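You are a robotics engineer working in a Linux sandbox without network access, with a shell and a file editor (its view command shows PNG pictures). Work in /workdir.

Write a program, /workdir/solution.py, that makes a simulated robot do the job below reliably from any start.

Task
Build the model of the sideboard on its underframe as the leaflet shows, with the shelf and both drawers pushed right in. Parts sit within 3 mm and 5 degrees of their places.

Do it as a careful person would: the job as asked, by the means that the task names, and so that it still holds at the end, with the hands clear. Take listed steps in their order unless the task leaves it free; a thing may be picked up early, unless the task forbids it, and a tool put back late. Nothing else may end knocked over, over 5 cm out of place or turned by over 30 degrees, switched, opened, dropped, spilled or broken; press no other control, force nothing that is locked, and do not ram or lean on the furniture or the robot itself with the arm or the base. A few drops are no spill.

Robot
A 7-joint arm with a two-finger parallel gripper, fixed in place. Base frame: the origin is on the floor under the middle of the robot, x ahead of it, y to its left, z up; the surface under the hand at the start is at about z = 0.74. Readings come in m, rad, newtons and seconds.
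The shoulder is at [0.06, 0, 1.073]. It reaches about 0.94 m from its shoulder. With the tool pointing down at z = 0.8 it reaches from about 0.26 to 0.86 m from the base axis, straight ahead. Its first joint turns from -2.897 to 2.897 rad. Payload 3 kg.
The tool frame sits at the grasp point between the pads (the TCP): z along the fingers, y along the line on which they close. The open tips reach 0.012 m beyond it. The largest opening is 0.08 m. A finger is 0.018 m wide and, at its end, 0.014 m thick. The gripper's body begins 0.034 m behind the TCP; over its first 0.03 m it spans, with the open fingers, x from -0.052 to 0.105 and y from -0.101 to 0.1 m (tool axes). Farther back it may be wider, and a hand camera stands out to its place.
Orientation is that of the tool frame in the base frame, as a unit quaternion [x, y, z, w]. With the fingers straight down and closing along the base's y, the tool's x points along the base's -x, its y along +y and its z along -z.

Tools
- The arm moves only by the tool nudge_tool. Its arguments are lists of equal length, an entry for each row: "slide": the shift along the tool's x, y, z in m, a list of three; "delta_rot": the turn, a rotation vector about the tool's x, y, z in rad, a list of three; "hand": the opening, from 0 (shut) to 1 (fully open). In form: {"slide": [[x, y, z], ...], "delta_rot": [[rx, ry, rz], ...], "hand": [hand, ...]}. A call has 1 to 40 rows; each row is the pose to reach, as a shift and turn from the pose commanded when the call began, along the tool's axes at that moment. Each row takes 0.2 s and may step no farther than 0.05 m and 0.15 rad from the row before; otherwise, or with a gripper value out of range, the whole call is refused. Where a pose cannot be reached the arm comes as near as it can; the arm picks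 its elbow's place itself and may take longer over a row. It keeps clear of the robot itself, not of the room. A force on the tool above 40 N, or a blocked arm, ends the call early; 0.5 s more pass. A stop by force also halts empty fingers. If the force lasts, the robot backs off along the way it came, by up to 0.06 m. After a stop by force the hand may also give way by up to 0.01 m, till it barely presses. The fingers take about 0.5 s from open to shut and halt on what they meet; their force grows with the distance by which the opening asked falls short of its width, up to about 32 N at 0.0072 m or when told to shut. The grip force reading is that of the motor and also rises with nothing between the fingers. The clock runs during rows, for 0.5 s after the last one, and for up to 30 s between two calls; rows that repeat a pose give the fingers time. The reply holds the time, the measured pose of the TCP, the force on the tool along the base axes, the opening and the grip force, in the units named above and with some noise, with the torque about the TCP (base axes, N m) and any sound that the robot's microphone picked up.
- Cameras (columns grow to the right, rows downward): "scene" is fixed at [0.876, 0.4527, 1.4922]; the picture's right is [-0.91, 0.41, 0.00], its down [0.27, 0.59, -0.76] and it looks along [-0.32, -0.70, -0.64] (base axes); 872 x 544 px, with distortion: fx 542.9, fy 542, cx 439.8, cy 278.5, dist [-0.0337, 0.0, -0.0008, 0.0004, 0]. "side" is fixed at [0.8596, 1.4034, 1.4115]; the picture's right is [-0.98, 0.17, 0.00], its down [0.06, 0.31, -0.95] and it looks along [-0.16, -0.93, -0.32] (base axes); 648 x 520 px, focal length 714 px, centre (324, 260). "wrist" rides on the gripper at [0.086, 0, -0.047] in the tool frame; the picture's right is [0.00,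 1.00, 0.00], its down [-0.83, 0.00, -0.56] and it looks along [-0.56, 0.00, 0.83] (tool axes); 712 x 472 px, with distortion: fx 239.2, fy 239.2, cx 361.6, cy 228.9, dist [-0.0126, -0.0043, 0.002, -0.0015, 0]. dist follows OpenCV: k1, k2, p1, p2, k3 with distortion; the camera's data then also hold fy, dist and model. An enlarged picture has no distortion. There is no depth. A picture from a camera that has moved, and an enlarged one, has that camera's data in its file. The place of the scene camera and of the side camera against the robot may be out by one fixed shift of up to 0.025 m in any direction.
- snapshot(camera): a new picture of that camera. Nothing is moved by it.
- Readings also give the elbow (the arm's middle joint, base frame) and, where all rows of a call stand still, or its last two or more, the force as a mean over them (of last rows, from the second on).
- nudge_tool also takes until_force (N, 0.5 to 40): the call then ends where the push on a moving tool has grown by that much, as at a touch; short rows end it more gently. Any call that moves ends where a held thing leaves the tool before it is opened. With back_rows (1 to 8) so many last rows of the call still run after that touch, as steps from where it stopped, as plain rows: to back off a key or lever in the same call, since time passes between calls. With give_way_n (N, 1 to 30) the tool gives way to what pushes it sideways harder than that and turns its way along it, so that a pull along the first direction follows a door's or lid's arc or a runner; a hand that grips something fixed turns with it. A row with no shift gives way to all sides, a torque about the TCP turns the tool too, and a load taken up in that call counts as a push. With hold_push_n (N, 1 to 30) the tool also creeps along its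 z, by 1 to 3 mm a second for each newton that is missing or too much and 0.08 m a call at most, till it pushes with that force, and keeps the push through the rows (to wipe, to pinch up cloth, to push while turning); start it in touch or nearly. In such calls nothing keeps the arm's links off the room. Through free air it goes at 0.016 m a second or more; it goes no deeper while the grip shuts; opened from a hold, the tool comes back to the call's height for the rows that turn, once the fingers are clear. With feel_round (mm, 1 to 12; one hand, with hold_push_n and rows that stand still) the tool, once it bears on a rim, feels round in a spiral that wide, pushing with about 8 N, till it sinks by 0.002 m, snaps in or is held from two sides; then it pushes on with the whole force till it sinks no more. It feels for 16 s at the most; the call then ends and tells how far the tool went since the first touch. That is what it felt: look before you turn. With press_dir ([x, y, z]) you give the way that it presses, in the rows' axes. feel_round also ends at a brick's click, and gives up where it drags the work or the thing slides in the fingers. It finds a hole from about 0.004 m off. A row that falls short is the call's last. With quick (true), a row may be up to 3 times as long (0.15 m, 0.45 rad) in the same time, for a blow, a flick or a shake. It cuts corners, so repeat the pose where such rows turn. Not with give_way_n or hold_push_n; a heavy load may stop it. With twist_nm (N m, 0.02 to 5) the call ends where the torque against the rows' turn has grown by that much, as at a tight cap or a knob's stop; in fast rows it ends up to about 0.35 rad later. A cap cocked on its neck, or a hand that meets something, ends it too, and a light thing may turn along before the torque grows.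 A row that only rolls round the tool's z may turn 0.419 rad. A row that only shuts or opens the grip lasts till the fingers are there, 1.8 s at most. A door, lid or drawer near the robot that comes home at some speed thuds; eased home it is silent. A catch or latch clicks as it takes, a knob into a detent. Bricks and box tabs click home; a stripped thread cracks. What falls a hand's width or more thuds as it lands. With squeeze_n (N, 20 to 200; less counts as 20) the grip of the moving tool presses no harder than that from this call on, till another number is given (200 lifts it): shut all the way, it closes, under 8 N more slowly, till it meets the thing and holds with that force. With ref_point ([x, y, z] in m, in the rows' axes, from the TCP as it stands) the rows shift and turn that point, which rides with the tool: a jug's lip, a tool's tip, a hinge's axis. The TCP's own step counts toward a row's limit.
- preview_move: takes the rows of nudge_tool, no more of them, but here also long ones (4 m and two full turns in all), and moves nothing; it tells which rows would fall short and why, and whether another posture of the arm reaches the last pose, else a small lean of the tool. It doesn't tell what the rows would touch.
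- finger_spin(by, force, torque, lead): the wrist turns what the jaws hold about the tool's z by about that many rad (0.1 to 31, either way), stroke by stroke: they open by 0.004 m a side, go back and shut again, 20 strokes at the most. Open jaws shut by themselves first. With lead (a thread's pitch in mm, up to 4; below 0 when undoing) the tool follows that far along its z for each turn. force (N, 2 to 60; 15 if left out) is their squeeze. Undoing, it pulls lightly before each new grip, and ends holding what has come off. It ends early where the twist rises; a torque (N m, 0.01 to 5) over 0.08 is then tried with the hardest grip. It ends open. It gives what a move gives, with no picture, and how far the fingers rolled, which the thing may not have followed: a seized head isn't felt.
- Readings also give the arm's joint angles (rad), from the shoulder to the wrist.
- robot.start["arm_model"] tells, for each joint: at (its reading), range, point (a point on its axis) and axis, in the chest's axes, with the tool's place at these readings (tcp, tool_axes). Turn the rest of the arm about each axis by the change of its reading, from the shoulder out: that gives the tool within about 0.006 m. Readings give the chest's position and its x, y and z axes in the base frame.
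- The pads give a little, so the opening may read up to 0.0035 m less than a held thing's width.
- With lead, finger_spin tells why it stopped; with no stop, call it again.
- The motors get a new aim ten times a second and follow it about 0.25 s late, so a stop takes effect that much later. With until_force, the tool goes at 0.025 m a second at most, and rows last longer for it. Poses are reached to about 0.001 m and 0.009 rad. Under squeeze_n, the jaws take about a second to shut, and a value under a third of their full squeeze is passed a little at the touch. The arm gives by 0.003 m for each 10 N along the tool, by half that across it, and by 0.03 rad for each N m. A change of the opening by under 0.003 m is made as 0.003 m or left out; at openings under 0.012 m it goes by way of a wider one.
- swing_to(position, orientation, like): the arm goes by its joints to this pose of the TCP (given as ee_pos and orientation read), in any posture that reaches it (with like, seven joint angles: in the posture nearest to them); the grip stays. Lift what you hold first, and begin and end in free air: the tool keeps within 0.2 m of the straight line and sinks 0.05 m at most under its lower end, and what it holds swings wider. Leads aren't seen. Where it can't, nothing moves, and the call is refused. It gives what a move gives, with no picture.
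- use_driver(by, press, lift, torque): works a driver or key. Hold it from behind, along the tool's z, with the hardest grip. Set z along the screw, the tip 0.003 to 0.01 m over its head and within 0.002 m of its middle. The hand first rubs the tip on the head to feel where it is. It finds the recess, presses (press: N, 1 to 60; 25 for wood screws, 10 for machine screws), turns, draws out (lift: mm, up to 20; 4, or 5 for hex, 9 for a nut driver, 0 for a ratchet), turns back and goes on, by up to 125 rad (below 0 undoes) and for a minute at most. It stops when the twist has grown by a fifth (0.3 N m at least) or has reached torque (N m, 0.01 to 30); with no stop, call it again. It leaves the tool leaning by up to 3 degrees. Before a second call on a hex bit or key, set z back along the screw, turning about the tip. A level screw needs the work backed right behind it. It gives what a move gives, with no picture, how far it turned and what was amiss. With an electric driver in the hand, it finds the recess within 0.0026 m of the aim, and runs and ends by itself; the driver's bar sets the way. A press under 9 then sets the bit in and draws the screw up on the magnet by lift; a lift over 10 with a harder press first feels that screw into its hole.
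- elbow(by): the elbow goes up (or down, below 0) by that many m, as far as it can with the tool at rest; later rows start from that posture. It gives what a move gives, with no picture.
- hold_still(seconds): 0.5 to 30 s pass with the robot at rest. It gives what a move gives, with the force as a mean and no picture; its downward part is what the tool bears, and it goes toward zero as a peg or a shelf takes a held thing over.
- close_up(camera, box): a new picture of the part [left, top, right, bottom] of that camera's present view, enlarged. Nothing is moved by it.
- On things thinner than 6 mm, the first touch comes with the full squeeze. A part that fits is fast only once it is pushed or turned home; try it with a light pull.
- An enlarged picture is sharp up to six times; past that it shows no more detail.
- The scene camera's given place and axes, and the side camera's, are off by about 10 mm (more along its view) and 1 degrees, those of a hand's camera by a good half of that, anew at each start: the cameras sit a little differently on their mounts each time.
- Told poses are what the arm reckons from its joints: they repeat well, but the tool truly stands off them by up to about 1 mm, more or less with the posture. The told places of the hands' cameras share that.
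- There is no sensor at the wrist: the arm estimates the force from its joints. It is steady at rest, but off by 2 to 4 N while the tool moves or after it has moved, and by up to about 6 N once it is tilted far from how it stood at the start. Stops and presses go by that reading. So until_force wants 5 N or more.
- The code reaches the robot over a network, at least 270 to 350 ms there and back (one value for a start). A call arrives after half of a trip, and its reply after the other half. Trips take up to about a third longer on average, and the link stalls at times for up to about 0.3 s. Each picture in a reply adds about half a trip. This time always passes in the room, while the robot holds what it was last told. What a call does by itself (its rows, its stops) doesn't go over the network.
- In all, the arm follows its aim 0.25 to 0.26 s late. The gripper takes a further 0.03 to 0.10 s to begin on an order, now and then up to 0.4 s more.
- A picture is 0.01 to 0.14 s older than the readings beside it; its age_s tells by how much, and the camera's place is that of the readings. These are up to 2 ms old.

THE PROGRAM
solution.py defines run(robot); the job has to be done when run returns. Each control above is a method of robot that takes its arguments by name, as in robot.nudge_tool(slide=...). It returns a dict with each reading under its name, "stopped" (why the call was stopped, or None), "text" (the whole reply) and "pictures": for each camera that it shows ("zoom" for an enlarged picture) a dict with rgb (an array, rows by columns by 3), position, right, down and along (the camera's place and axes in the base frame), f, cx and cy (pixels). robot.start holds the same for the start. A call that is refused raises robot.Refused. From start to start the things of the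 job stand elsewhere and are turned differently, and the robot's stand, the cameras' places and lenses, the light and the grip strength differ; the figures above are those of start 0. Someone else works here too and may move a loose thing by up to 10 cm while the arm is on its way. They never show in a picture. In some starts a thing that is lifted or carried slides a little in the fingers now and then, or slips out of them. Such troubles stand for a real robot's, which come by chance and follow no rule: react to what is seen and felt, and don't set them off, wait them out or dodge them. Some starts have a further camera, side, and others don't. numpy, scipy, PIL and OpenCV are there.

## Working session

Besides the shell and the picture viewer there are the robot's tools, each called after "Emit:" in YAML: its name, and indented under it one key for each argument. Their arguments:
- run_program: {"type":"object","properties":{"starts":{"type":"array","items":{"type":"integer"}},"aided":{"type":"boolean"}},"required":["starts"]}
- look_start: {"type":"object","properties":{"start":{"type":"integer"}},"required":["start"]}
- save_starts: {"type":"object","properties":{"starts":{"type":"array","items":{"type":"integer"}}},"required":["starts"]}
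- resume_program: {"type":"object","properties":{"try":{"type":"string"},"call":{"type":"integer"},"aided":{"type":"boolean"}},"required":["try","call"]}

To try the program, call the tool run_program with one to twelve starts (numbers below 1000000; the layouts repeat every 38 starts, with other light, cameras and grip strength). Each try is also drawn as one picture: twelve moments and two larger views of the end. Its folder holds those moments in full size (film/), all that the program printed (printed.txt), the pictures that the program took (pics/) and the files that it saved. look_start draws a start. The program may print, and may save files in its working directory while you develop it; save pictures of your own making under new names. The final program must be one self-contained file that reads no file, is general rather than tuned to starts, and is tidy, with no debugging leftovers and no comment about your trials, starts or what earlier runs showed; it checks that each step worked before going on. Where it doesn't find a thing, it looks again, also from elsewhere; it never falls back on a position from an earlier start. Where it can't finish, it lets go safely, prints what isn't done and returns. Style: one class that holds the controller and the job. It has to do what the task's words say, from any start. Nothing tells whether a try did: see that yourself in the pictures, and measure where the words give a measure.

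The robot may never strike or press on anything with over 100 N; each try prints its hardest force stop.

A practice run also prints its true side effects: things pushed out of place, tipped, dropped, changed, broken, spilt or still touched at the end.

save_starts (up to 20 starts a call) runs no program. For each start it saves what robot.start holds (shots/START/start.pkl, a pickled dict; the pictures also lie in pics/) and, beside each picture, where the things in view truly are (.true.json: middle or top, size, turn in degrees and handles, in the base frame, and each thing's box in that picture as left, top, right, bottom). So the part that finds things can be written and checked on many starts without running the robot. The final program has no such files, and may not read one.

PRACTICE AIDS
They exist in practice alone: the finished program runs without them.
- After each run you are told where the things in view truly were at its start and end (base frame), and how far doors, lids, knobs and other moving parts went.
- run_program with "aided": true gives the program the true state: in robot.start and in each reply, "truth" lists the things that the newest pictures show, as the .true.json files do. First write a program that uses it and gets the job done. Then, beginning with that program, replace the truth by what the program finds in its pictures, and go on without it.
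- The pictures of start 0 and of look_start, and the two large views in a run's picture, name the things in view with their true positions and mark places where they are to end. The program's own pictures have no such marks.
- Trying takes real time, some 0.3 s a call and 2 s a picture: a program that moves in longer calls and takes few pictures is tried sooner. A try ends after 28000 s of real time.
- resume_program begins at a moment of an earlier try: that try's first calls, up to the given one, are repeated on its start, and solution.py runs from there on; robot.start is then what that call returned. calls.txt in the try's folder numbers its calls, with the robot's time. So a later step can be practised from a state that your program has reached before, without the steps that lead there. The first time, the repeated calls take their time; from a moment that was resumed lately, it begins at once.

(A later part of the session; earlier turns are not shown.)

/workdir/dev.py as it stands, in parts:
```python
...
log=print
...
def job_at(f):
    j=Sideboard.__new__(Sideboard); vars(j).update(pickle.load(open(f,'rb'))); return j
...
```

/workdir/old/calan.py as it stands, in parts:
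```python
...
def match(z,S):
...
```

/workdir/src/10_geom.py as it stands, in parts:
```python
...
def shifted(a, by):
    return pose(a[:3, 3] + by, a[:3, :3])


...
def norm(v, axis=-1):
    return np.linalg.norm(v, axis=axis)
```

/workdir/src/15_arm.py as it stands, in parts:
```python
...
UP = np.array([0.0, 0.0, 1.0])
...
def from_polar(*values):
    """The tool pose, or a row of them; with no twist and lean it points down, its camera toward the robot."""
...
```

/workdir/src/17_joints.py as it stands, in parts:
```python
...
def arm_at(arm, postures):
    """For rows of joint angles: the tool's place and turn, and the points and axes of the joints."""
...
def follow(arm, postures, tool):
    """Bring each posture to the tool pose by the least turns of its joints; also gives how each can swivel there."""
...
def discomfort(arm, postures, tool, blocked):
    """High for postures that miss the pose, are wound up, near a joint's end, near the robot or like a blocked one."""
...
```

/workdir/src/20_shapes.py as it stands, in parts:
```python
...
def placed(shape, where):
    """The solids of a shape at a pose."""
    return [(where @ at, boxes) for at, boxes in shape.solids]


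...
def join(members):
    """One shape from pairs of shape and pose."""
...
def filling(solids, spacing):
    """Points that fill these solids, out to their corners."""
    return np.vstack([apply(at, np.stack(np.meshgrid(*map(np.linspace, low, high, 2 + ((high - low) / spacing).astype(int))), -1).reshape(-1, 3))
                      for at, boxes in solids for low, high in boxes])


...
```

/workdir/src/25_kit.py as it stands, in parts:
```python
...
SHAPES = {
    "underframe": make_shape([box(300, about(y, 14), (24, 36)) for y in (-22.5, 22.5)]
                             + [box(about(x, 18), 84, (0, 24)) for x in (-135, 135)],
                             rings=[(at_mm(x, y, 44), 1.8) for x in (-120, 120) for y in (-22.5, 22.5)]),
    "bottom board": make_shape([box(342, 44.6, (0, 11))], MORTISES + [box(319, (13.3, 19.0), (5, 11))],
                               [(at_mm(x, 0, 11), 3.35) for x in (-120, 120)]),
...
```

View /workdir/runs/046_start111/film.png

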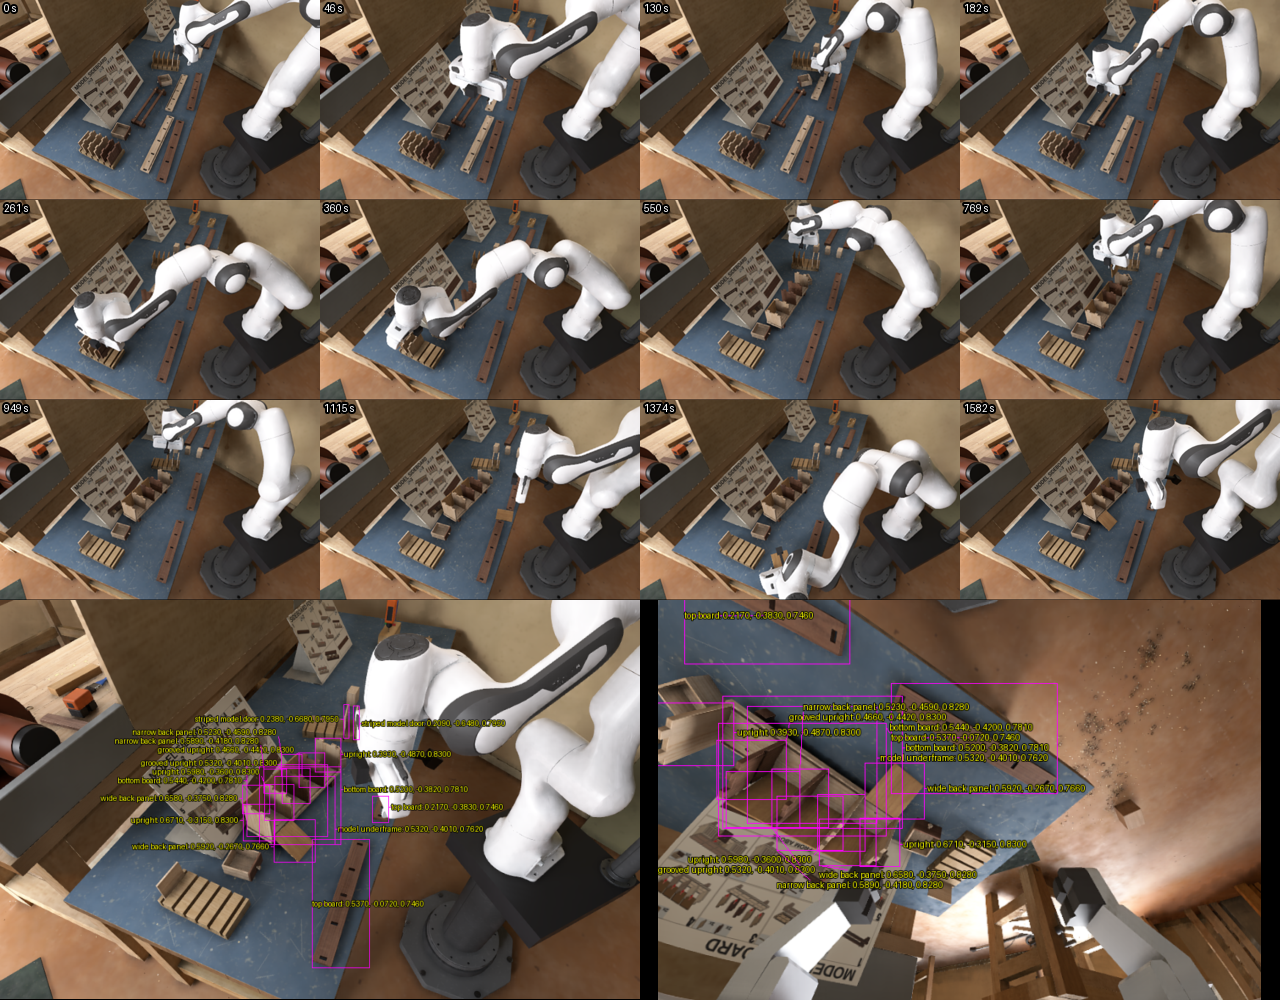

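```bash
cd /workdir && cat > /tmp/lean2.py <<'E'
import sys; sys.path[:0]=['/workdir','/workdir/x']
from dev import *
import re
def spheres(pts,axes):
    return np.stack([pts[:,5]+a*axes[:,5]-b*axes[:,4] for a,b in ((0.075,0),(0.085,0.07),(0.07,0.14),(0,0.22),(0,0))],1)
for run,call,up in (('046_start111',301,0.023),('040_start63',191,0),('040_start63',350,0),('044_start48',342,0),('046_start85',416,0),('046_start86',449,0.02),('037_start47',346,0),('037_start51',236,0),('037_start57',172,0.023),('037_start57',217,0)):
    L=open(f'runs/{run}/log.txt').read().split('\n')
    k=[i for i,l in enumerate(L) if re.match(r' *%d t'%call,l)][0]
    q=np.array([float(x) for x in re.search(r' q([-0-9.,]+) ',L[k]).group(1).split(',')])
    note=[l for l in L[:k] if l.startswith(('NOTE near','MOUNT','NOTE down','NOTE drag'))][-1]
    pol=np.array([float(x) for x in note.split('[')[-1].strip(' ]').split()])
    tool=shifted(from_polar(*pol),UP*up)
    cks=[int(l.split()[1]) for l in L[:k] if l.startswith('CK')][-1]
    j=job_at(f'runs/{run}/ck{cks:04d}.pkl')
    qq,sw=follow(j.arm,q[None],tool)
    place,turn,pts,axes=arm_at(j.arm,qq)
    P=np.vstack([filling(placed(SHAPES[t.kind],t.pose),0.01) for t in j.things])
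    S=spheres(pts,axes)[0]
    print(run,call,'q',qq[0],'d',norm(P[:,None]-S).min(0)*1000//1,'z',S[:,2])
    for sgn in (1,-1):
        p,w=qq.copy(),sw*sgn
        out=[]
        for n in range(6):
            p,w2=follow(j.arm,p+0.4*w,tool); w=w2*np.sign((w2*w).sum())
            _,_,pts,axes=arm_at(j.arm,p)
            out.append('%d(%.1f)'%(norm(P[:,None]-spheres(pts,axes)[0][:3]).min()*1000,discomfort(j.arm,p,tool,[])[0]))
        print('     swivel',sgn,' '.join(out),p[0])
print(j.arm.ends)
E
python3 /tmp/lean2.py; grep -n "def height_map" -A22 src/*.py | cut -c1-200; grep -n "def cells_of" -A5 src/*.py; grep -n "MAP_CELL *=" src/*.py; cat src/70_job.py
```

```text
046_start111 301 q [-0.48  1.16 -0.85  1.4   0.    0.55  1.35] d [ 53.  84. 133. 234. 123.] z [0.93 0.96 1.01 1.1  0.99]
     swivel 1 50(0.1) 54(0.2) 52(0.7) 43(40.0) 35(102.4) 15(300.2) [-0.3   2.08 -1.91  1.3   1.63  1.14  0.79]
     swivel -1 64(0.0) 77(0.0) 88(0.0) 96(0.0) 102(0.1) 104(0.2) [-1.39  1.    0.49  1.3  -1.45  1.02  1.91]
040_start63 191 q [ 0.77  1.13 -0.72  1.41 -0.22  0.37  1.38] d [ 37.  66. 121. 227.  84.] z [0.91 0.95 1.   1.1  0.96]
     swivel 1 42(0.1) 33(0.1) 31(0.3) 38(1.0) 33(42.3) 18(113.3) [ 1.11  1.92 -1.63  1.31  1.5   0.84  0.62]
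     swivel -1 38(0.0) 46(0.0) 53(0.0) 58(0.0) 60(0.1) 60(0.1) [-0.14  1.08  0.62  1.31 -1.66  0.95  1.86]
040_start63 350 q [ 0.51  1.07 -0.34  1.22 -0.74  0.57 -1.5 ] d [ 50.  86. 140. 241. 106.] z [0.93 0.96 1.02 1.11 0.98]
     swivel 1 52(0.0) 44(0.1) 36(0.1) 36(0.2) 39(0.5) 29(3.8) [ 1.03  1.66 -1.34  1.19  1.02  0.67 -2.33]
     swivel -1 52(0.0) 54(0.0) 56(0.1) 56(0.1) 55(0.2) 52(0.4) [-0.3   1.43  1.16  1.19 -2.11  1.28 -1.4 ]
044_start48 342 q [ 0.    0.95 -0.37  1.48 -1.44  0.27 -1.06] d [ 51.  89. 152. 257. 113.] z [0.93 0.97 1.03 1.14 0.98]
     swivel 1 52(0.1) 50(0.1) 47(0.1) 44(0.2) 41(0.2) 39(0.3) [-1.04  1.39  1.15  1.56 -2.37  1.11 -1.4 ]
     swivel -1 47(0.1) 41(0.1) 44(0.1) 62(0.1) 87(0.1) 81(0.1) [ 0.46  1.24 -0.85  1.62  0.26 -0.04 -2.24]
046_start85 416 q [-0.26  1.19 -0.07  1.03 -1.47 -0.02 -1.61] d [ 70.  37.  89. 193. 130.] z [0.88 0.92 0.97 1.08 0.94]
     swivel 1 39(0.1) 53(0.0) 80(0.0) 75(0.0) 83(0.0) 107(0.0) [-0.04  1.19 -0.21  1.27  0.15 -0.21 -3.02]
     swivel -1 35(0.1) 28(0.1) 18(0.2) 9(0.5) 16(2.4) 4(62.8) [-0.96  1.83  1.49  1.2  -2.51  0.72 -2.17]
046_start86 449 q [ 0.25  1.02 -0.72  1.55 -1.02  0.07 -1.24] d [ 53.  88. 154. 259. 113.] z [0.93 0.97 1.02 1.13 0.99]
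     swivel 1 46(0.1) 53(0.1) 75(0.1) 99(0.1) 101(0.1) 116(0.1) [ 0.53  1.28 -0.9   1.59  0.77  0.01 -2.68]
     swivel -1 61(0.1) 65(0.1) 65(0.1) 63(0.1) 60(0.1) 55(0.2) [-0.83  1.04  0.77  1.54 -2.07  0.85 -1.22]
037_start47 346 q [-0.38  1.2   0.17  1.03 -1.67  0.08 -1.61] d [ 70.  36.  88. 192. 129.] z [0.88 0.92 0.97 1.08 0.94]
     swivel 1 30(0.1) 21(0.2) 13(0.5) 19(1.9) 4(56.7) 7(199.5) [-0.95  2.01  1.7   1.23 -2.65  0.81 -2.32]
     swivel -1 39(0.1) 44(0.1) 61(0.0) 80(0.0) 75(0.0) 87(0.0) [-0.03  1.19 -0.26  1.27 -0.08 -0.21 -2.77]
037_start51 236 q [ 0.95  1.15 -0.75  1.5   0.13  0.14  0.91] d [ 52.  52. 105. 199. 119.] z [0.9  0.94 0.99 1.08 0.94]
     swivel 1 56(0.1) 64(0.1) 59(0.3) 55(1.0) 48(44.7) 26(138.2) [ 1.28  1.95 -1.62  1.38  1.77  0.78  0.26]
     swivel -1 63(0.0) 84(0.0) 104(0.0) 119(0.0) 128(0.0) 131(0.1) [ 0.18  0.96  0.23  1.38 -1.47  0.55  1.76]
037_start57 172 q [ 0.8   1.14 -0.78  1.36 -0.11  0.52  1.38] d [ 52.  88. 132. 229. 115.] z [0.94 0.97 1.02 1.11 0.99]
     swivel 1 50(0.1) 56(0.2) 62(0.4) 60(3.4) 53(63.9) 42(187.8) [ 1.05  2.   -1.82  1.27  1.55  1.05  0.76]
     swivel -1 61(0.0) 70(0.0) 78(0.0) 84(0.0) 88(0.1) 90(0.1) [-0.11  1.06  0.61  1.27 -1.55  1.05  1.88]
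037_start57 217 q [ 0.65  1.22 -0.62  1.09 -0.3   0.65  1.49] d [ 46.  71. 110. 205. 108.] z [0.92 0.95 0.99 1.09 0.97]
     swivel 1 46(0.1) 51(0.2) 53(0.6) 51(3.8) 39(56.2) 27(132.7) [ 0.92  1.95 -1.81  1.01  1.42  1.01  0.91]
     swivel -1 48(0.0) 53(0.0) 57(0.0) 60(0.1) 61(0.1) 60(0.2) [-0.12  1.32  0.87  1.02 -1.8   1.2   1.79]
[[-2.86 -1.73 -2.86  0.1  -2.86 -0.58 -3.65]
 [ 2.86  1.73  2.86  3.04  2.86  3.12  2.08]]
src/20_shapes.py:110:def height_map(solids, margin):
src/20_shapes.py-111-    """A map of how high these solids reach, each grown sideways by the margin."""
src/20_shapes.py-112-    heights = np.zeros((MAP_SIZE, MAP_SIZE), np.float32)
src/20_shapes.py-113-    for solid in solids:
src/20_shapes.py-114-        points = filling([solid], 0.012)
src/20_shapes.py-115-        np.maximum.at(heights, cells_of(points), points[:, 2])
src/20_shapes.py-116-    return cv2.dilate(heights, cv2.getStructuringElement(cv2.MORPH_ELLIPSE, (2 * round(margin / MAP_CELL) + 1,) * 2))
src/20_shapes.py-117-
src/20_shapes.py-118-
src/20_shapes.py-119-def depth_map(points):
src/20_shapes.py-120-    """A map of how far inside the outline round these points each place is."""
src/20_shapes.py-121-    inside = cv2.fillConvexPoly(np.zeros((MAP_SIZE, MAP_SIZE), np.uint8), cv2.convexHull(np.int32(cells_of(points)[::-1]).T.copy()), 1)
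src/20_shapes.py-122-    return (cv2.distanceTransform(inside, cv2.DIST_L2, 5) - cv2.distanceTransform(1 - inside, cv2.DIST_L2, 5)) * MAP_CELL
src/20_shapes.py-123-
src/20_shapes.py-124-
src/20_shapes.py-125-def clearance(solids, obstacles, far=0.05):
src/20_shapes.py-126-    """A lower bound of the distance between two sets of solids; below zero they overlap."""
src/20_shapes.py-127-    def unpack(group):
src/20_shapes.py-128-        return (np.vstack([apply(at, boxes.mean(1)) for at, boxes in group]),
src/20_shapes.py-129-                np.vstack([np.repeat(at[None, :3, :3], len(boxes), 0) for at, boxes in group]).transpose(0, 2, 1),
src/20_shapes.py-130-                np.vstack([(boxes[:, 1] - boxes[:, 0]) / 2 for _, boxes in group]))
src/20_shapes.py-131-    (middle_a, axes_a, half_a), (middle_b, axes_b, half_b) = unpack(solids), unpack(obstacles)
src/20_shapes.py-132-    outside = np.abs(np.einsum("abk,bjk->abj", middle_a[:, None] - middle_b, axes_b)) - half_b
src/20_shapes.py:105:def cells_of(points):
src/20_shapes.py-106-    """The cells of a map of the table under these points."""
src/20_shapes.py-107-    return tuple(np.moveaxis(np.clip(points[..., :2] / MAP_CELL + MAP_SIZE / 2, 0, MAP_SIZE - 1).astype(int), -1, 0))
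src/20_shapes.py-108-
src/20_shapes.py-109-
src/20_shapes.py-110-def height_map(solids, margin):
    # ------------------------------------------------------------ the steps of the leaflet

    def mount(self, kind, seats, grips, put_in, prepare=None):
        """Fetch a part of this kind and put it into one of the seats, anew if it doesn't sit well."""
        def effort(part, grip):
            return self.effort(part.pose @ grip.pose, grip.opening, part)

        def trouble(part, seat, grip):
            tool = self.model.pose @ seat @ grip.pose
            polar = to_polar(tool)
            return (effort(part, grip) + to_polar(part.pose)[1] + strain(tool) + 0.05 * abs(polar[3])
                    + 0.2 * cramp(polar - (0, 0.1, 0, 0, 0, 0)))

        parts = [part for part in self.all_of(kind) if part.base is not self.model]
        for _ in range(20):
            part, seat, grip = min(itertools.product(parts, seats, grips), key=lambda option: trouble(*option))
            parts, misplaced, origin = [part], part.base is self.model, (part.base, part.pose)
            log('MOUNT', kind, 'effort %.2f' % effort(part, grip), 'polar', to_polar(part.pose @ grip.pose))  #DEV
            if misplaced and effort(part, grip) > 3:
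                if kind in self.inspect():
                    break
                return
            try:
                if not misplaced and effort(part, grip) > (2 if part.handled else np.clip(self.spare_grip(part, part.pose)[0], 1.2, 2)):
                    self.bring_near(part)
                    continue
                if prepare and not misplaced:
                    prepare()
                if self.take(part, grip) and not (misplaced or self.has_slid()) and put_in(part, seat):
                    return
                if self.held:
                    self.set_down()
            except Lost:
                if self.recover(part, *origin, seat):
                    return
        raise Stuck(f"a {kind} could not be put in")

    def recover(self, part, base, origin, seat):
        """Find a part that has slipped out of the fingers; tells whether it fell into its seat."""
        self.ck('lost')  #DEV
        shape, seated = SHAPES[part.kind], self.model.pose @ seat
        part.handled = False
        self.set_hand(self.grip.opening)
        self.line(within_reach(shifted(self.aim, UP * 0.07)))
        slots = [rack.pose @ seat for rack, seat in self.free_slots(part.kind)]
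        self.seek(part, *[where for where in (origin, seated, *slots) if norm((where - part.pose)[:2, 3]) < 0.05])
        if apart(shape, part.pose, seated) < 2.2 * MM:
            part.base, part.seat, part.pose = self.model, seat, seated
        elif base is not self.model and apart(shape, part.pose, origin) < 4 * MM:
            part.base = base
        return part.base is self.model

    def fit_board(self, kind, y):
        """The second board of a pair is let go early, since the first is in the fingers' way."""
        top, second = kind == "top board", y < 0
        seats = [at_mm(0, y, 133, yaw) for yaw in (0, 180)] if top else [at_mm(0, y, 36, 180 * second)]
        depth = 4.5 if second else 9

        def put_in(part, seat):
            return (self.lower(self.model, seat, (10.5 if top else 8,), (0, -95 - y, 0), depth + 0.3 if second else 0)
                    and self.sits_well(part, (0.5, 0.5, 2, 10, 10, 4), (0, 0, 6, 0, 40, 0)))
        self.mount(kind, seats, board_grips(depth, 17 if top and not second else 0), put_in, (lambda: self.right_panels(y)) if top else None)

    def fit_upright(self, kind, x, yaws):
        def put_in(part, seat):
            return (self.lower(self.model, seat, (10.5,), (-11 if x > 0 else 11, 0, 0))
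                    and self.sits_well(part, (0.5, 0.5, 1, 5, 15, 10), (0, 0, 0, 0, 80, 0)))
        self.mount(kind, [at_mm(x, 0, 36.5, yaw) for yaw in yaws], face_grips(kind), put_in)

    def fit_panel(self, kind, x, y):
        def stands(part):
            return self.sits_well(part, (0.5, 0.7, 1, 5, 15, 6), (0, 0, 0, 0, 130, 0))

        def put_in(part, seat):
            if not self.lower(self.model, seat, (92, 6), (0, -np.sign(y) * 11, 0)):
                return False
            if stands(part):
                return True
            self.stand_up(part)
            return stands(part)
        self.mount(kind, [at_mm(x, y, 41, yaw) for yaw in (90, -90)], face_grips(kind), put_in)

    def stand_up(self, panel):
        """Bring a panel that leans in its groove upright between the fingers."""
        log('NOTE stand up', panel.kind, pv(inv(self.model.pose @ panel.seat) @ panel.pose))  #DEV
        grip = min((panel.seat @ tool_at(0, 0, 90, yaw) for yaw in (90, -90)), key=lambda grip: abs(to_polar(self.model.pose @ grip)[3] - 0.5))
        self.opening = 0.034
        self.travel(shifted(self.model.pose @ grip, UP * 0.06), self.model.pose @ grip)
        self.locate(self.look(), self.model)
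        self.line(shifted(self.model.pose @ grip, UP * 0.025))
        if self.line(self.model.pose @ grip, 4 * MM, until_force=6):
            for opening in (0.028, 0.022, 0.016):
                self.set_hand(opening)
            self.cage()
            self.set_hand(0.014)
        self.line(shifted(self.aim, UP * 0.06), 0.015)

    def right_panels(self, y):
        """See to it that the panels on this side of the model stand straight, as the top board's groove asks."""
        panels = [part for part in self.members(self.model) if part.kind in PANELS and part.seat[1, 3] * y > 0]
        for _ in range(4):
            for part in panels:
                part.pose = self.model.pose @ part.seat
            view = self.view_model(tool_at(0, 1.7 * y + 20, 250, 90))
            fits = [self.measure([view], part, np.array([0.5, 0.7, 1, 5, 15, 6]) * MM, (0, 0, 0, 0, 0.13, 0)) for part in panels]
            leaning = [part for part, fit in zip(panels, fits) if apart(SHAPES[part.kind], fit.pose, part.pose) > 2.5 * MM]
            log('NOTE panels', ' '.join('%.1f/%.2f' % (apart(SHAPES[part.kind], fit.pose, part.pose) / MM, fit.support) for part, fit in zip(panels, fits)))  #DEV
            if not leaning:
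                return
            for part in leaning:
                self.stand_up(part)
        raise Stuck("the panels don't stand straight")

    def level_shelf(self):
        """Rest the shelf's far edge on the table and sink the hand, so that the shelf swings up in the fingers.

        Its near end rides up a little along the pads as it does.
        """
        spot = self.free_spot([(EYE, np.array([box(90, (-70, 35), 1)]))], [tool_at(0, -45, 28, 90)]) @ at_mm(0, 30, 0)
        pivot, hand = (inv(self.hold) @ SHELF_PIVOT)[:3, 3], (spot @ tool_at(0, 0, 0, 90))[:3, :3]

        def shelf_at(slope):
            return spot @ pose(turn=(-slope, 0, 0)) @ at_mm(0, 0, 2.5) @ SHELF_LEVEL

        slopes = np.linspace(np.arcsin(-self.hold[2, 2]), np.radians(17), 16)
        rows = [pose(apply(shelf_at(slope), pivot), hand) @ inv(SHELF_PIVOT) for slope in slopes]
        self.travel(shifted(rows[0], UP * 0.03), rows[0], rows[-1], shifted(rows[-1], UP * 0.05))
        self.line(shifted(rows[0], UP * 2 * MM), 5 * MM, until_force=8)
        self.send(rows + rows[-1:], free=False)
        self.hold = inv(rows[-1]) @ shelf_at(slopes[-1]) @ pose((0.5 * MM, 0, 0), (0, -0.046, 0))
        self.line(shifted(self.aim, UP * 0.05), 0.012)
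        view = self.look()
        view.hand = view.hand[:1]
        self.hold = inv(view.tool) @ search_pose([view], SHAPES["shelf"], view.tool @ self.hold, [], (2.5 * MM, 0, 0, 0, 0.035, 0), 8)
        self.check_hold(view)

    def shove(self, view, point):
        """How far the model has been pushed back or tipped at this point of it."""
        shape, others, where = self.whole(self.model), self.solids(self.model, *self.members(self.model)), self.model.pose
        found = search_pose([view], shape, where @ at_mm(0, 3, 0), others, (0, 7 * MM, 0, 0.04, 0, 0), 8)
        fit = fit_pose([view], shape, found, others, np.array([1 * MM, 4 * MM, 1 * MM, 0.03, 0.002, 0.02]), where)
        log('     shove sup %.2f %s' % (fit.support, pv(inv(where) @ fit.pose)))  #DEV
        return apply(inv(where) @ fit.pose, point)[1] - point[1] if fit.support > 0.45 else 0.01

    def slide_in(self, seat):
        """Slide the part in the hand into its bay, as far as the hand can go, and let go.

        How it sits in the fingers is seen from a little lower, where no edge of the model lies behind its far end.
        """
        def before(way, lower=0.0):
            return self.carrying(self.model.pose @ shifted(seat, (0.7 * aside, -way, 0.7 * (up + MM) - lower)))

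        def gets_to(way):
            self.line(before(way), 2.5 * MM, free=False, until_force=10)
            view, hold = self.look(), self.hold
            self.measure_hold(view, far=False)
            moved, self.hold = apart(SHAPES[self.held.kind], hold, self.hold), hold
            shove = self.shove(view, seat[:3, 3] * (1, 0, 1) - (0, 0.045, 0))
            log('     SLIDE %.0f at %.1f %.1f shove %.1f held %.1f' % (way / MM, aside / MM, up / MM, shove / MM, moved / MM))  #DEV
            return shove < 1.5 * MM + 0.1 * (BAY_DEPTH - way) and moved < 2 * MM + 0.2 * (BAY_DEPTH - way)

        stand_off = (0, -BAY_DEPTH - 0.026, -0.01), (0, -0.02, 0), (0, -0.045, 0.025)
        self.sight(self.model, seat, *stand_off)
        for up, aside in TAPS[:5]:
            self.line(before(BAY_DEPTH + 8 * MM, 0.01), 5 * MM)
            if not self.locate(self.check_hold(self.look()), self.model):
                self.sight(self.model, seat, *stand_off)
            self.line(before(BAY_DEPTH + 7 * MM), 5 * MM)
            self.steady(before(BAY_DEPTH + 3 * MM))
            if all(gets_to(BAY_DEPTH - depth * MM) for depth in (4, 12)):
                break
            self.line(before(BAY_DEPTH + 8 * MM), 5 * MM, 0)
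        else:
            self.line(before(BAY_DEPTH + 0.025), 5 * MM)
            return False
        others, fingers = self.solids(), hand_boxes(WIDEST)
        way = next((way for way in np.arange(20, 60) * MM if clearance([(before(way), fingers)], others) > 2 * MM), 0.06)
        log('     way %.1f' % (way / MM))  #DEV
        self.line(before(way), 4 * MM, free=False, until_force=10)
        self.let_go(self.model, seat, self.model.pose[:3, :3] @ (0, -0.025, 0.025))
        return True

    def view_model(self, tool, points=None):
        """Look at the model from this pose in its frame, and bring it up to date."""
        for _ in range(3):
            self.travel(within_reach(self.model.pose @ tool))
            view = self.look(None if points is None else apply(self.model.pose, points))
            if self.locate(view, self.model):
                return view
            self.seek(self.model)
        raise Stuck("the model can't be made out")

    def sticks_out(self, part, way):
        """How far the shelf or a drawer, thought to be about this way out of its bay, is seen to stand out."""
        part.pose = self.model.pose @ shifted(part.seat, (0, -way, 0))
        front = np.array([box((-50, 128), (-60 - way / MM, -30), (30, 144))])
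        view = self.view_model(tool_at(BAYS[2], -14, 190, 90), filling([(EYE, front)], 1))
        along = np.abs(part.seat[1, :3])
        fit = self.measure([view], part, np.r_[0.5 * MM + 4 * MM * along, 0.01, 0.01, 0.01], np.r_[8 * MM * along, 0, 0, 0],
                           *[self.model.pose @ part.seat] * bool(0 < way < 0.012))
        log('     WAY %.2f %s' % (fit.support, pv(inv(self.model.pose) @ fit.pose @ inv(part.seat))))  #DEV
        return (part.seat - inv(self.model.pose) @ fit.pose)[1, 3] if fit.support > 0.45 else way + 0.012

    def push_home(self, part, point, lean):
        """Push a part right in with the tips of the shut fingers at this point of it (mm), watching the model."""
        spot = apply(part.seat, np.array(point) * MM)

        def before(way):
            return self.model.pose @ flat(*spot - (0, way, 0)) @ tool_at(0, 0, 0, 90, -lean) @ at_mm(9, 0, -12)

        self.opening = 0
        left = (part.seat - inv(self.model.pose) @ part.pose)[1, 3]
        for beyond in (0.7, 1.5, 1.5, 2.3):
            self.travel(before(left + 0.022), before(0))
            if not self.locate(self.look(), self.model):
                left = self.sticks_out(part, left)
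                continue
            self.line(before(left + 0.014))
            for way in np.linspace(left, -beyond * MM, 2 + int(abs(left) / (7 * MM)))[1:]:
                self.line(before(way), 2.5 * MM, free=False, until_force=12)
                part.pose = self.model.pose @ shifted(part.seat, (0, -way, 0))
                if way > 0 and self.shove(self.look(), spot) > 2.5 * MM:
                    log('NOTE shoved at %.1f' % (way / MM))  #DEV
                    break
            self.line(before(way + 6 * MM), 2 * MM, 0, free=False)
            self.line(before(way + 0.028))
            left = self.sticks_out(part, max(way, 0))
            part.pose = self.model.pose @ shifted(part.seat, (0, -left, 0))
            if left < (1.4 if beyond < 2 else 3) * MM:
                return True
        raise Stuck(f"the {part.kind} doesn't go right in")

    def fit_shelf(self):
        def put_in(part, seat):
            self.level_shelf()
            self.ck('shelf level')  #DEV
            return self.slide_in(seat) and self.push_home(part, (1.6, 0, 80.5), 24)
        self.mount("shelf", [at_mm(BAYS[2], 36.15, 89.2) @ SHELF_LEVEL], SHELF_GRIPS, put_in)

    def fit_drawer(self, z, grips, lean):
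        def put_in(part, seat):
            return self.slide_in(seat) and self.push_home(part, KNOB[:3, 3] / MM, lean)
        self.mount("drawer", [at_mm(BAYS[2], -3.85, z)], grips, put_in)

    def steps(self):
        """The leaflet's steps in their order: a name, a method and its arguments."""
        sides = (("back", 22.5), ("front", -22.5))
        return ([(f"{side} bottom board", self.fit_board, "bottom board", y) for side, y in sides]
                + [("grooved upright", self.fit_upright, "grooved upright", STATIONS[k], [yaw]) for k, yaw in ((2, 180), (3, 0))]
                + [("upright", self.fit_upright, "upright", STATIONS[k], (0, 180)) for k in (1, 0, 4)]
                + [("back panel", self.fit_panel, f"{size} panel", x, 38.65) for size, x in zip(("wide", "narrow", "narrow", "wide"), BAYS)]
                + [("door", self.fit_panel, "door", x, -38.65) for x in BAYS[::3]]
                + [(f"{side} top board", self.fit_board, "top board", y) for side, y in sides]
                + [("shelf", self.fit_shelf), ("lower drawer", self.fit_drawer, 47, drawer_grips(22), 33),
                   ("upper drawer", self.fit_drawer, 91.9, drawer_grips(22, 8), 15)])

    def inspect(self):
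        """The kinds of the parts that a look over the whole model shows out of place."""
        def amiss(part):
            shape = SHAPES[part.kind]
            seated = fit_pose(views, shape, part.pose, self.solids(part), np.array([0.4, 0.4, 0.4, 2, 2, 2]) * MM)
            fit = self.measure(views, part, np.array([1, 1, 1, 10, 10, 10]) * MM, np.array([4, 4, 4, 0, 0, 0]) * MM)
            off = unseated(shape, fit.pose, part.pose)
            log('NOTE inspect %s %.1f %.2f:%.2f %d' % (part.kind, off / MM, fit.support, seated.support, fit.count)) if off > 2.5 * MM else 0  #DEV
            return fit.count > 100 and (fit.support < 0.35 or off > 3 * MM and fit.support > seated.support + 0.15)

        for part in self.members(self.model):
            part.pose = self.model.pose @ part.seat
        views = [self.view_model(tool_at(x, -40, 215, 90)) for x in (-70, 70)]
        return [part.kind for part in self.members(self.model) if amiss(part)]

    def withdraw(self):
        """Put down what the hand holds, and take it clear of everything."""
        with suppress(Stuck, Lost, self.robot.Refused):
            if self.held:
                self.set_down()
        with suppress(Stuck, Lost, self.robot.Refused):
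            if self.held:
                self.line(shifted(self.aim, UP * (self.table - self.aim[2, 3])), 5 * MM, free=False, until_force=6)
                self.let_go()
            self.travel(from_polar(to_polar(self.aim)[0], 0.42, 1.08))

    def build(self):
        """Do the whole job, and say what is left of it."""
        steps = self.steps()
        try:
            self.survey()
            while self.done < len(steps):
                name, method, *arguments = steps[self.done]
                log('STEP', self.done, name)  #DEV
                method(*arguments)
                self.done += 1
                self.ck('done %d' % self.done)  #DEV
            amiss = self.inspect()
            print(f"All parts are put in, but these seem out of place: {', '.join(amiss)}." if amiss else "The sideboard is built.")
        except (Stuck, self.robot.Refused) as trouble:
            print(f"Stopped: {trouble}. Not done: {', '.join(step[0] for step in steps[self.done:]) or 'the last check'}.")
        self.withdraw()
```

```bash
cd /workdir && cat src/60_handle.py; cat x/hold_t.py | head -30; head -12 src/10_geom.py; grep -n "def search_pose" -A32 src/30_vision.py; grep -n "def filling" -A12 src/20_shapes.py; grep -n "def in_slot" -B3 -A6 src/25_kit.py; grep -n "rack" src/25_kit.py
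```

```text
    def measure(self, views, part, spread, search=None, *also):
        """Fit a part to the views, where it is thought to be, at these poses and at the best place of a search; nothing is changed by it."""
        shape, others = SHAPES[part.kind], self.solids(part)
        starts = [part.pose, *also] + ([] if search is None else [search_pose(views, shape, part.pose, others, search)])
        return self.likeliest(views, part, shape, [fit_pose(views, shape, where, others, spread, part.pose) for where in starts])

    def likeliest(self, views, part, shape, fits):
        """The fit of a part that suits the views best together with all that it leaves in sight."""
        def worth(fit):
            cover = [(at, boxes + np.array([[-MM], [MM]])) for at, boxes in placed(shape, fit.pose)]
            return fit.worth + sum(fit_pose(views, self.whole(base, part), base.pose, self.solids(part, base, *self.members(base)) + cover, LYING).worth
                                   for base in self.members(None) if base is not part)

        if all(apart(shape, fits[0].pose, fit.pose) < 1.5 * MM for fit in fits):
            return fits[-1]
        log('     likeliest', ' '.join('%.1f:%.2f/%.0f/%.0f' % (apart(shape, fits[0].pose, fit.pose) / MM, fit.support, fit.worth, worth(fit)) for fit in fits))  #DEV
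        return max(fits, key=worth)

    def locate(self, view, base):
        """Bring a thing on the table, with all that sits in it, up to date from this view; tells whether it is made out."""
        level = flat(*base.pose[:2, 3], self.table, yaw_of(base.pose))
        rest = inv(level) @ base.pose if apart(SHAPES[base.kind], level, base.pose) > 4 * MM else EYE
        shape, others = join([(self.whole(base), rest)]), self.solids(base, *self.members(base))
        for reach, least in ((4 * MM, 0.4 if base.faint else 0.55), (12 * MM, 0.66)):
            where = search_pose([view], shape, base.pose @ inv(rest), others, np.array([1, 1, 0, 0, 0, 6]) * reach)
            fit = fit_pose([view], shape, where, others, LYING, level)
            log('     locate %s sup %.2f n%d d %s' % (base.kind, fit.support, fit.count, pv(rest @ inv(base.pose) @ fit.pose)))  #DEV
            if fit.count >= 40 and fit.support > least:
                self.shift_whole(base, fit.pose @ rest)
                base.faint = False
                return True
        return False

    def seek(self, base, *likely):
        """Look round for a thing that isn't made out where it stood; these poses of it are likely.

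        If it proves to be there after all, it only shows faintly from where it was looked at.
        """
        bearing, radius = to_polar(base.pose @ pose(SHAPES[base.kind].hull.mean(0)))[:2]
        views = []
        for reach, least, tour in ((0.16, 0.72, ((-0.12, -0.06, 0.5), (0, 0.05, 0), (0.12, -0.06, -0.5))),
                                   (0.3, 0.58, ((0.2, 0.04, -1.2), (0, -0.16, 0), (-0.2, 0.04, 1.2)))):
            for sideways, outward, twist in tour:
                near = np.clip(radius + outward, 0.32, 0.72)
                self.travel(from_polar(bearing + sideways / near, near, self.table + 0.29, twist))
                views.append(self.look())
            pickle.dump((views, self.things, [t is base for t in self.things].index(True), likely, self.table), open('seek%04d.pkl' % self.robot.n, 'wb'))  #DEV
            fit = self.best_pose(views, base, reach, likely)
            log('NOTE seek', base.kind, fit and '%.2f %s w%.0f' % (fit.support, pv(fit.pose), fit.worth))  #DEV
            if fit and fit.support > least and fit.worth * fit.support > 200:
                base.faint = apart(SHAPES[base.kind], base.pose, fit.pose) < 2.5 * MM
                self.shift_whole(base, fit.pose)
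                if base.kind == "drawer":
                    self.tell_front(views, base)
                return
            likely += (fit.pose,) if fit else ()
        raise Stuck(f"the {base.kind} was not found again")

    def best_pose(self, views, base, reach, likely):
        """The best fit of a thing near where it was last known; a part may also lean on something or stand on edge."""
        shape, without = self.whole(base), [base, *self.members(base)]
        others, middle = self.solids(*without), apply(base.pose, shape.hull.mean(0))
        known = join([(SHAPES[thing.kind], thing.pose) for thing in self.things if self.stands(thing, without)])
        misleading = self.solids(base, *(thing for thing in self.things if thing.kind != "leaflet"))
        if base.kind in PLATES:
            misleading += [(thing.pose, PANEL_TOP) for thing in self.things if thing.kind in PANELS and thing.base and thing is not base]
        views = [ignoring(view, known, misleading) for view in views]

        def found(rest, levels, count):
            return self.find(views, shape, levels, middle, reach, without, False, rest, count)[:2]

        def settled(poses):
            fits = (settle(views, shape, where, others) for where in poses)
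            return [fit for fit in fits if clearance([(fit.pose, shape.hull.mean(0) + np.zeros((1, 2, 3)))], others) > 0.5 * MM]

        def top_down(rest):
            heights = apply(rest, corners(shape))[:, 2] / MM
            return np.arange(heights.max(), heights.min() + (3 if np.ptp(heights) < 60 else -4), -8)

        def merit(fit):
            return fit.worth * fit.support

        rest = lying(base.kind)[0]
        fits = found(rest, (36, 47, 144) if base is self.model else LEVELS.get(base.kind, top_down(rest)), 10)
        for fit in fits:
            fit.worth *= 1.15
        if base.kind in PARTS:
            fits += settled(fit.pose for fit in fits) + [settle(views, shape, where, others) for where in likely]
            if max((fit.support for fit in fits if fit.worth > 300), default=0) < 0.8:
                guesses = sorted((fit for rest in leaning(base.kind) for fit in found(rest, top_down(rest), 3)), key=merit)
                fits += settled(fit.pose for fit in guesses[-14:])
        if not fits:
            return None
        best = max(fits, key=merit)
        where = max((best.pose @ turn for turn in like_poses(base.kind)), key=lambda where: where[2, 2])
        sides = [fit_pose(views, shape, where @ turn, others, np.full(6, 0.2 * MM)) for turn in (EYE, HALF_TURN)]
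        best.pose = max(sides, key=lambda fit: fit.worth * (1 + 0.03 * fit.pose[:3, 0] @ base.pose[:3, 0])).pose
        return best

    def centre_hold(self):
        """The pads keep every part midway between them: put it where the camera has seen that middle so far."""
        self.hold = shifted(self.hold, (0, np.median(self.middles) - (self.hold @ self.grip.pose)[1, 3], 0))

    def measure_hold(self, view, *earlier, far=True):
        """See how the part sits in the fingers: it may have slid along the pads and turned about their axis."""
        shape = SHAPES[self.held.kind]
        self.centre_hold()
        in_hand = join([(shape, self.hold)])
        in_hand.weight *= 1 + 4 * np.abs(in_hand.along[:, 1])
        view.hand, others = view.hand[:1], self.solids()
        views = [view] + [SimpleNamespace(**{**vars(view), "image": other.image}) for other in earlier]
        kept = fit_pose(views, in_hand, view.tool, others, np.array([0.2 * MM, 0.5 * MM, 0.2 * MM, 0.0015, 0.002, 0.0015]))
        log('     kept %.2f w%.0f %s' % (kept.support, kept.worth, pv(inv(view.tool) @ kept.pose)))  #DEV
        slides = [pose(-view.tool[2, :3] * (1, 0, 1) * sink * MM, (0, turn, 0)) for sink in (0, 8, 16, 24) for turn in (0, -0.14, 0.14)]
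        fits = [kept]
        for slide in slides[:None if far and kept.support < 0.78 else 1]:
            slid = view.tool @ slide
            for share in (1, 0.4):
                slid = search_pose(views, in_hand, slid, others, np.array([5 * MM, 0, 5 * MM, 0, 0.08, 0]) * share, 7)
            slid = fit_pose(views, in_hand, slid, others, np.array([2 * MM, 0.3 * MM, 2 * MM, 0.0015, 0.03, 0.0015]))
            if slid.support > kept.support + (0.1 if slide is slides[0] else 0.2) and slid.worth > 1.1 * kept.worth:
                fits.append(slid)
        fit = self.likeliest([view], self.held, in_hand, fits)
        self.hold = inv(view.tool) @ fit.pose @ self.hold
        self.middles.append((self.hold @ self.grip.pose)[1, 3])
        log('     middle %.2f of %.2f' % (self.middles[-1] / MM, np.median(self.middles) / MM))  #DEV
        self.centre_hold()
        view.hand += placed(shape, view.tool @ self.hold)
        return fit  #DEV

    def check_hold(self, view):
        """Measure the hold; if the part seems to have slid, see it before another background, too. Gives the last view."""
        hold = self.hold
        self.measure_hold(view)
        if apart(SHAPES[self.held.kind], hold, self.hold) < 2.5 * MM:
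            return view
        log('NOTE again', self.held.kind, pv(self.hold @ inv(hold)))  #DEV
        self.line(shifted(self.aim, UP * 8 * MM), 4 * MM)
        self.hold, again = hold, self.look()
        self.measure_hold(again, view)
        log('NOTE   ...', pv(self.hold @ inv(hold)))  #DEV
        return again
import sys,re; sys.path.insert(0,'/workdir')
from dev import *
import dev; dev.log=lambda *a:None
def looks(run):
    out=[];fs=[d for d in load_pics(run) if '/000_' not in d['file']]
    for l in open(f'runs/{run}/log.txt'):
        m=re.match(r'\s*(\d+) look',l)
        if m: out.append(int(m.group(1)))
    return dict(zip(out,fs))
def middles(run):
    ys=[];cur=None
    for l in open(f'runs/{run}/log.txt'):
        if l.startswith('STEP 15'): break
        if l.startswith('MOUNT'): cur=0
        m=re.search(r'hold sup ([\d.]+).*d\(tool\) \[([^|]*)\|',l)
        if m: cur+=float(m.group(2).split()[1])*MM; ys.append(cur)
    return ys
def shelf_case(run):
    n=[int(l.split()[1]) for l in open(f'runs/{run}/log.txt') if l.startswith('CK') and 'shelf level' in l][0]
    j=job_at(f'runs/{run}/ck{n:04d}.pkl'); j.middles=middles(run)
    return j,make_view(get_pic(looks(run)[n]),j.reply['gripper_width'],j.correction),n
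if __name__=='__main__':
  ims=[]
  for run in sys.argv[1:]:
    j,v,n=shelf_case(run); sh=SHAPES['shelf']; v.hand=v.hand[:1]
    ims.append(draw(v,[(sh,v.tool@j.hold,[])],3)[300*3:420*3,225*3:495*3])
    j.hold=shifted(j.hold,(0,np.median(j.middles)-(j.hold@j.grip.pose)[1,3],0))
    ih=join([(sh,j.hold)]); ih.weight*=1+4*np.abs(ih.along[:,1])
    ray=apply(j.hold,(0,0,0.07))-CAMERA_MOUNT[:3,3]; ray[1]=0; ray/=norm(ray)
    out=[];best=None
import itertools
from contextlib import suppress
from types import SimpleNamespace

import cv2
import numpy as np
from scipy import fft
from scipy.ndimage import gaussian_filter
from scipy.optimize import least_squares
from scipy.spatial.transform import Rotation

MM = 0.001
93:def search_pose(views, shape, where, others, ranges, cells=6):
94-    """The pose on a grid of the given half ranges whose edges the pictures support best."""
95-    ranges = np.asarray(ranges, float)
96-    axes = [np.linspace(-r, r, 2 * cells + 1) if r else [0.0] for r in ranges]
97-    grid = np.array(list(itertools.product(*axes)))
98-    score = np.zeros(len(grid))
99-    taps = 4 * cells
100-    for view in views:
101-        index = visible_edges(view, shape, where, others)
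102-        index = index[::1 + len(index) // 400]
103-        if not len(index):
104-            continue
105-        strength, jacobian, step = edge_profiles(view, shape, where, index, lambda j: np.abs(j) @ ranges, taps)
106-        clear = edge_peaks(strength)[0].astype(np.float32)
107-        clear = cv2.GaussianBlur(cv2.dilate(clear, np.ones((1, 3))), (5, 1), 1.0)
108-        place = np.rint((jacobian / step[:, None]) @ grid.T).astype(int) + taps
109-        score += shape.weight[index] @ np.take_along_axis(clear, np.clip(place, 0, 2 * taps), 1)
110-    score *= 1 - 0.01 * ((grid / np.maximum(ranges, 1e-9)) ** 2).sum(1)
111-    best = grid[np.argmax(score)]
112-    return where @ pose(best[:3], best[3:])
113-
114-
115-def drawn(view, shape, where, index, thickness):
116-    """A picture of these edge points of a shape."""
117-    ends = shape.points[index, None] + 2 * MM * np.array([[-1], [1]]) * shape.along[index, None]
118-    canvas = np.zeros(view.image.shape[:2], np.uint8)
119-    return cv2.polylines(canvas, list(np.rint(project(view, apply(where, ends))).astype(np.int32)), False, 1, thickness)
120-
121-
122-def edge_length(view, shape, where, index):
123-    """How many pixels these edge points cover; edges that fall together count once."""
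124-    return drawn(view, shape, where, index, 2).sum() / 3
125-
99:def filling(solids, spacing):
100-    """Points that fill these solids, out to their corners."""
101-    return np.vstack([apply(at, np.stack(np.meshgrid(*map(np.linspace, low, high, 2 + ((high - low) / spacing).astype(int))), -1).reshape(-1, 3))
102-                      for at, boxes in solids for low, high in boxes])
103-
104-
105-def cells_of(points):
106-    """The cells of a map of the table under these points."""
107-    return tuple(np.moveaxis(np.clip(points[..., :2] / MAP_CELL + MAP_SIZE / 2, 0, MAP_SIZE - 1).astype(int), -1, 0))
108-
109-
110-def height_map(solids, margin):
111-    """A map of how high these solids reach, each grown sideways by the margin."""
47-PARTS = PLATES | {"bottom board", "top board", "drawer"}
48-
49-
50:def in_slot(index):
51-    """Where a plate stands in a rack."""
52-    return at_mm(RACK_SLOTS[index], 0, 8)
53-
54-
55-def board_grips(depth, off_middle=0):
56-    """Across the board, the finger tips so many mm below its top."""
14:def rack_shape(slot):
32:    "upright rack": rack_shape(8.4),
33:    "panel rack": rack_shape(6.4),
37:LEVELS = {"underframe": (36,), "bottom board": (11,), "top board": (11,), "drawer": (38.7,), "upright rack": (30, 104.5, 115),
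38:          "panel rack": (30, 102), "leaflet": (5, 26, 69, 265)}
43:    "upright rack": ["grooved upright"] * 2 + ["upright"] * 3 + ["shelf"],
44:    "panel rack": ["door", "door", "wide panel", "narrow panel", "narrow panel", "wide panel"],
51:    """Where a plate stands in a rack."""
```

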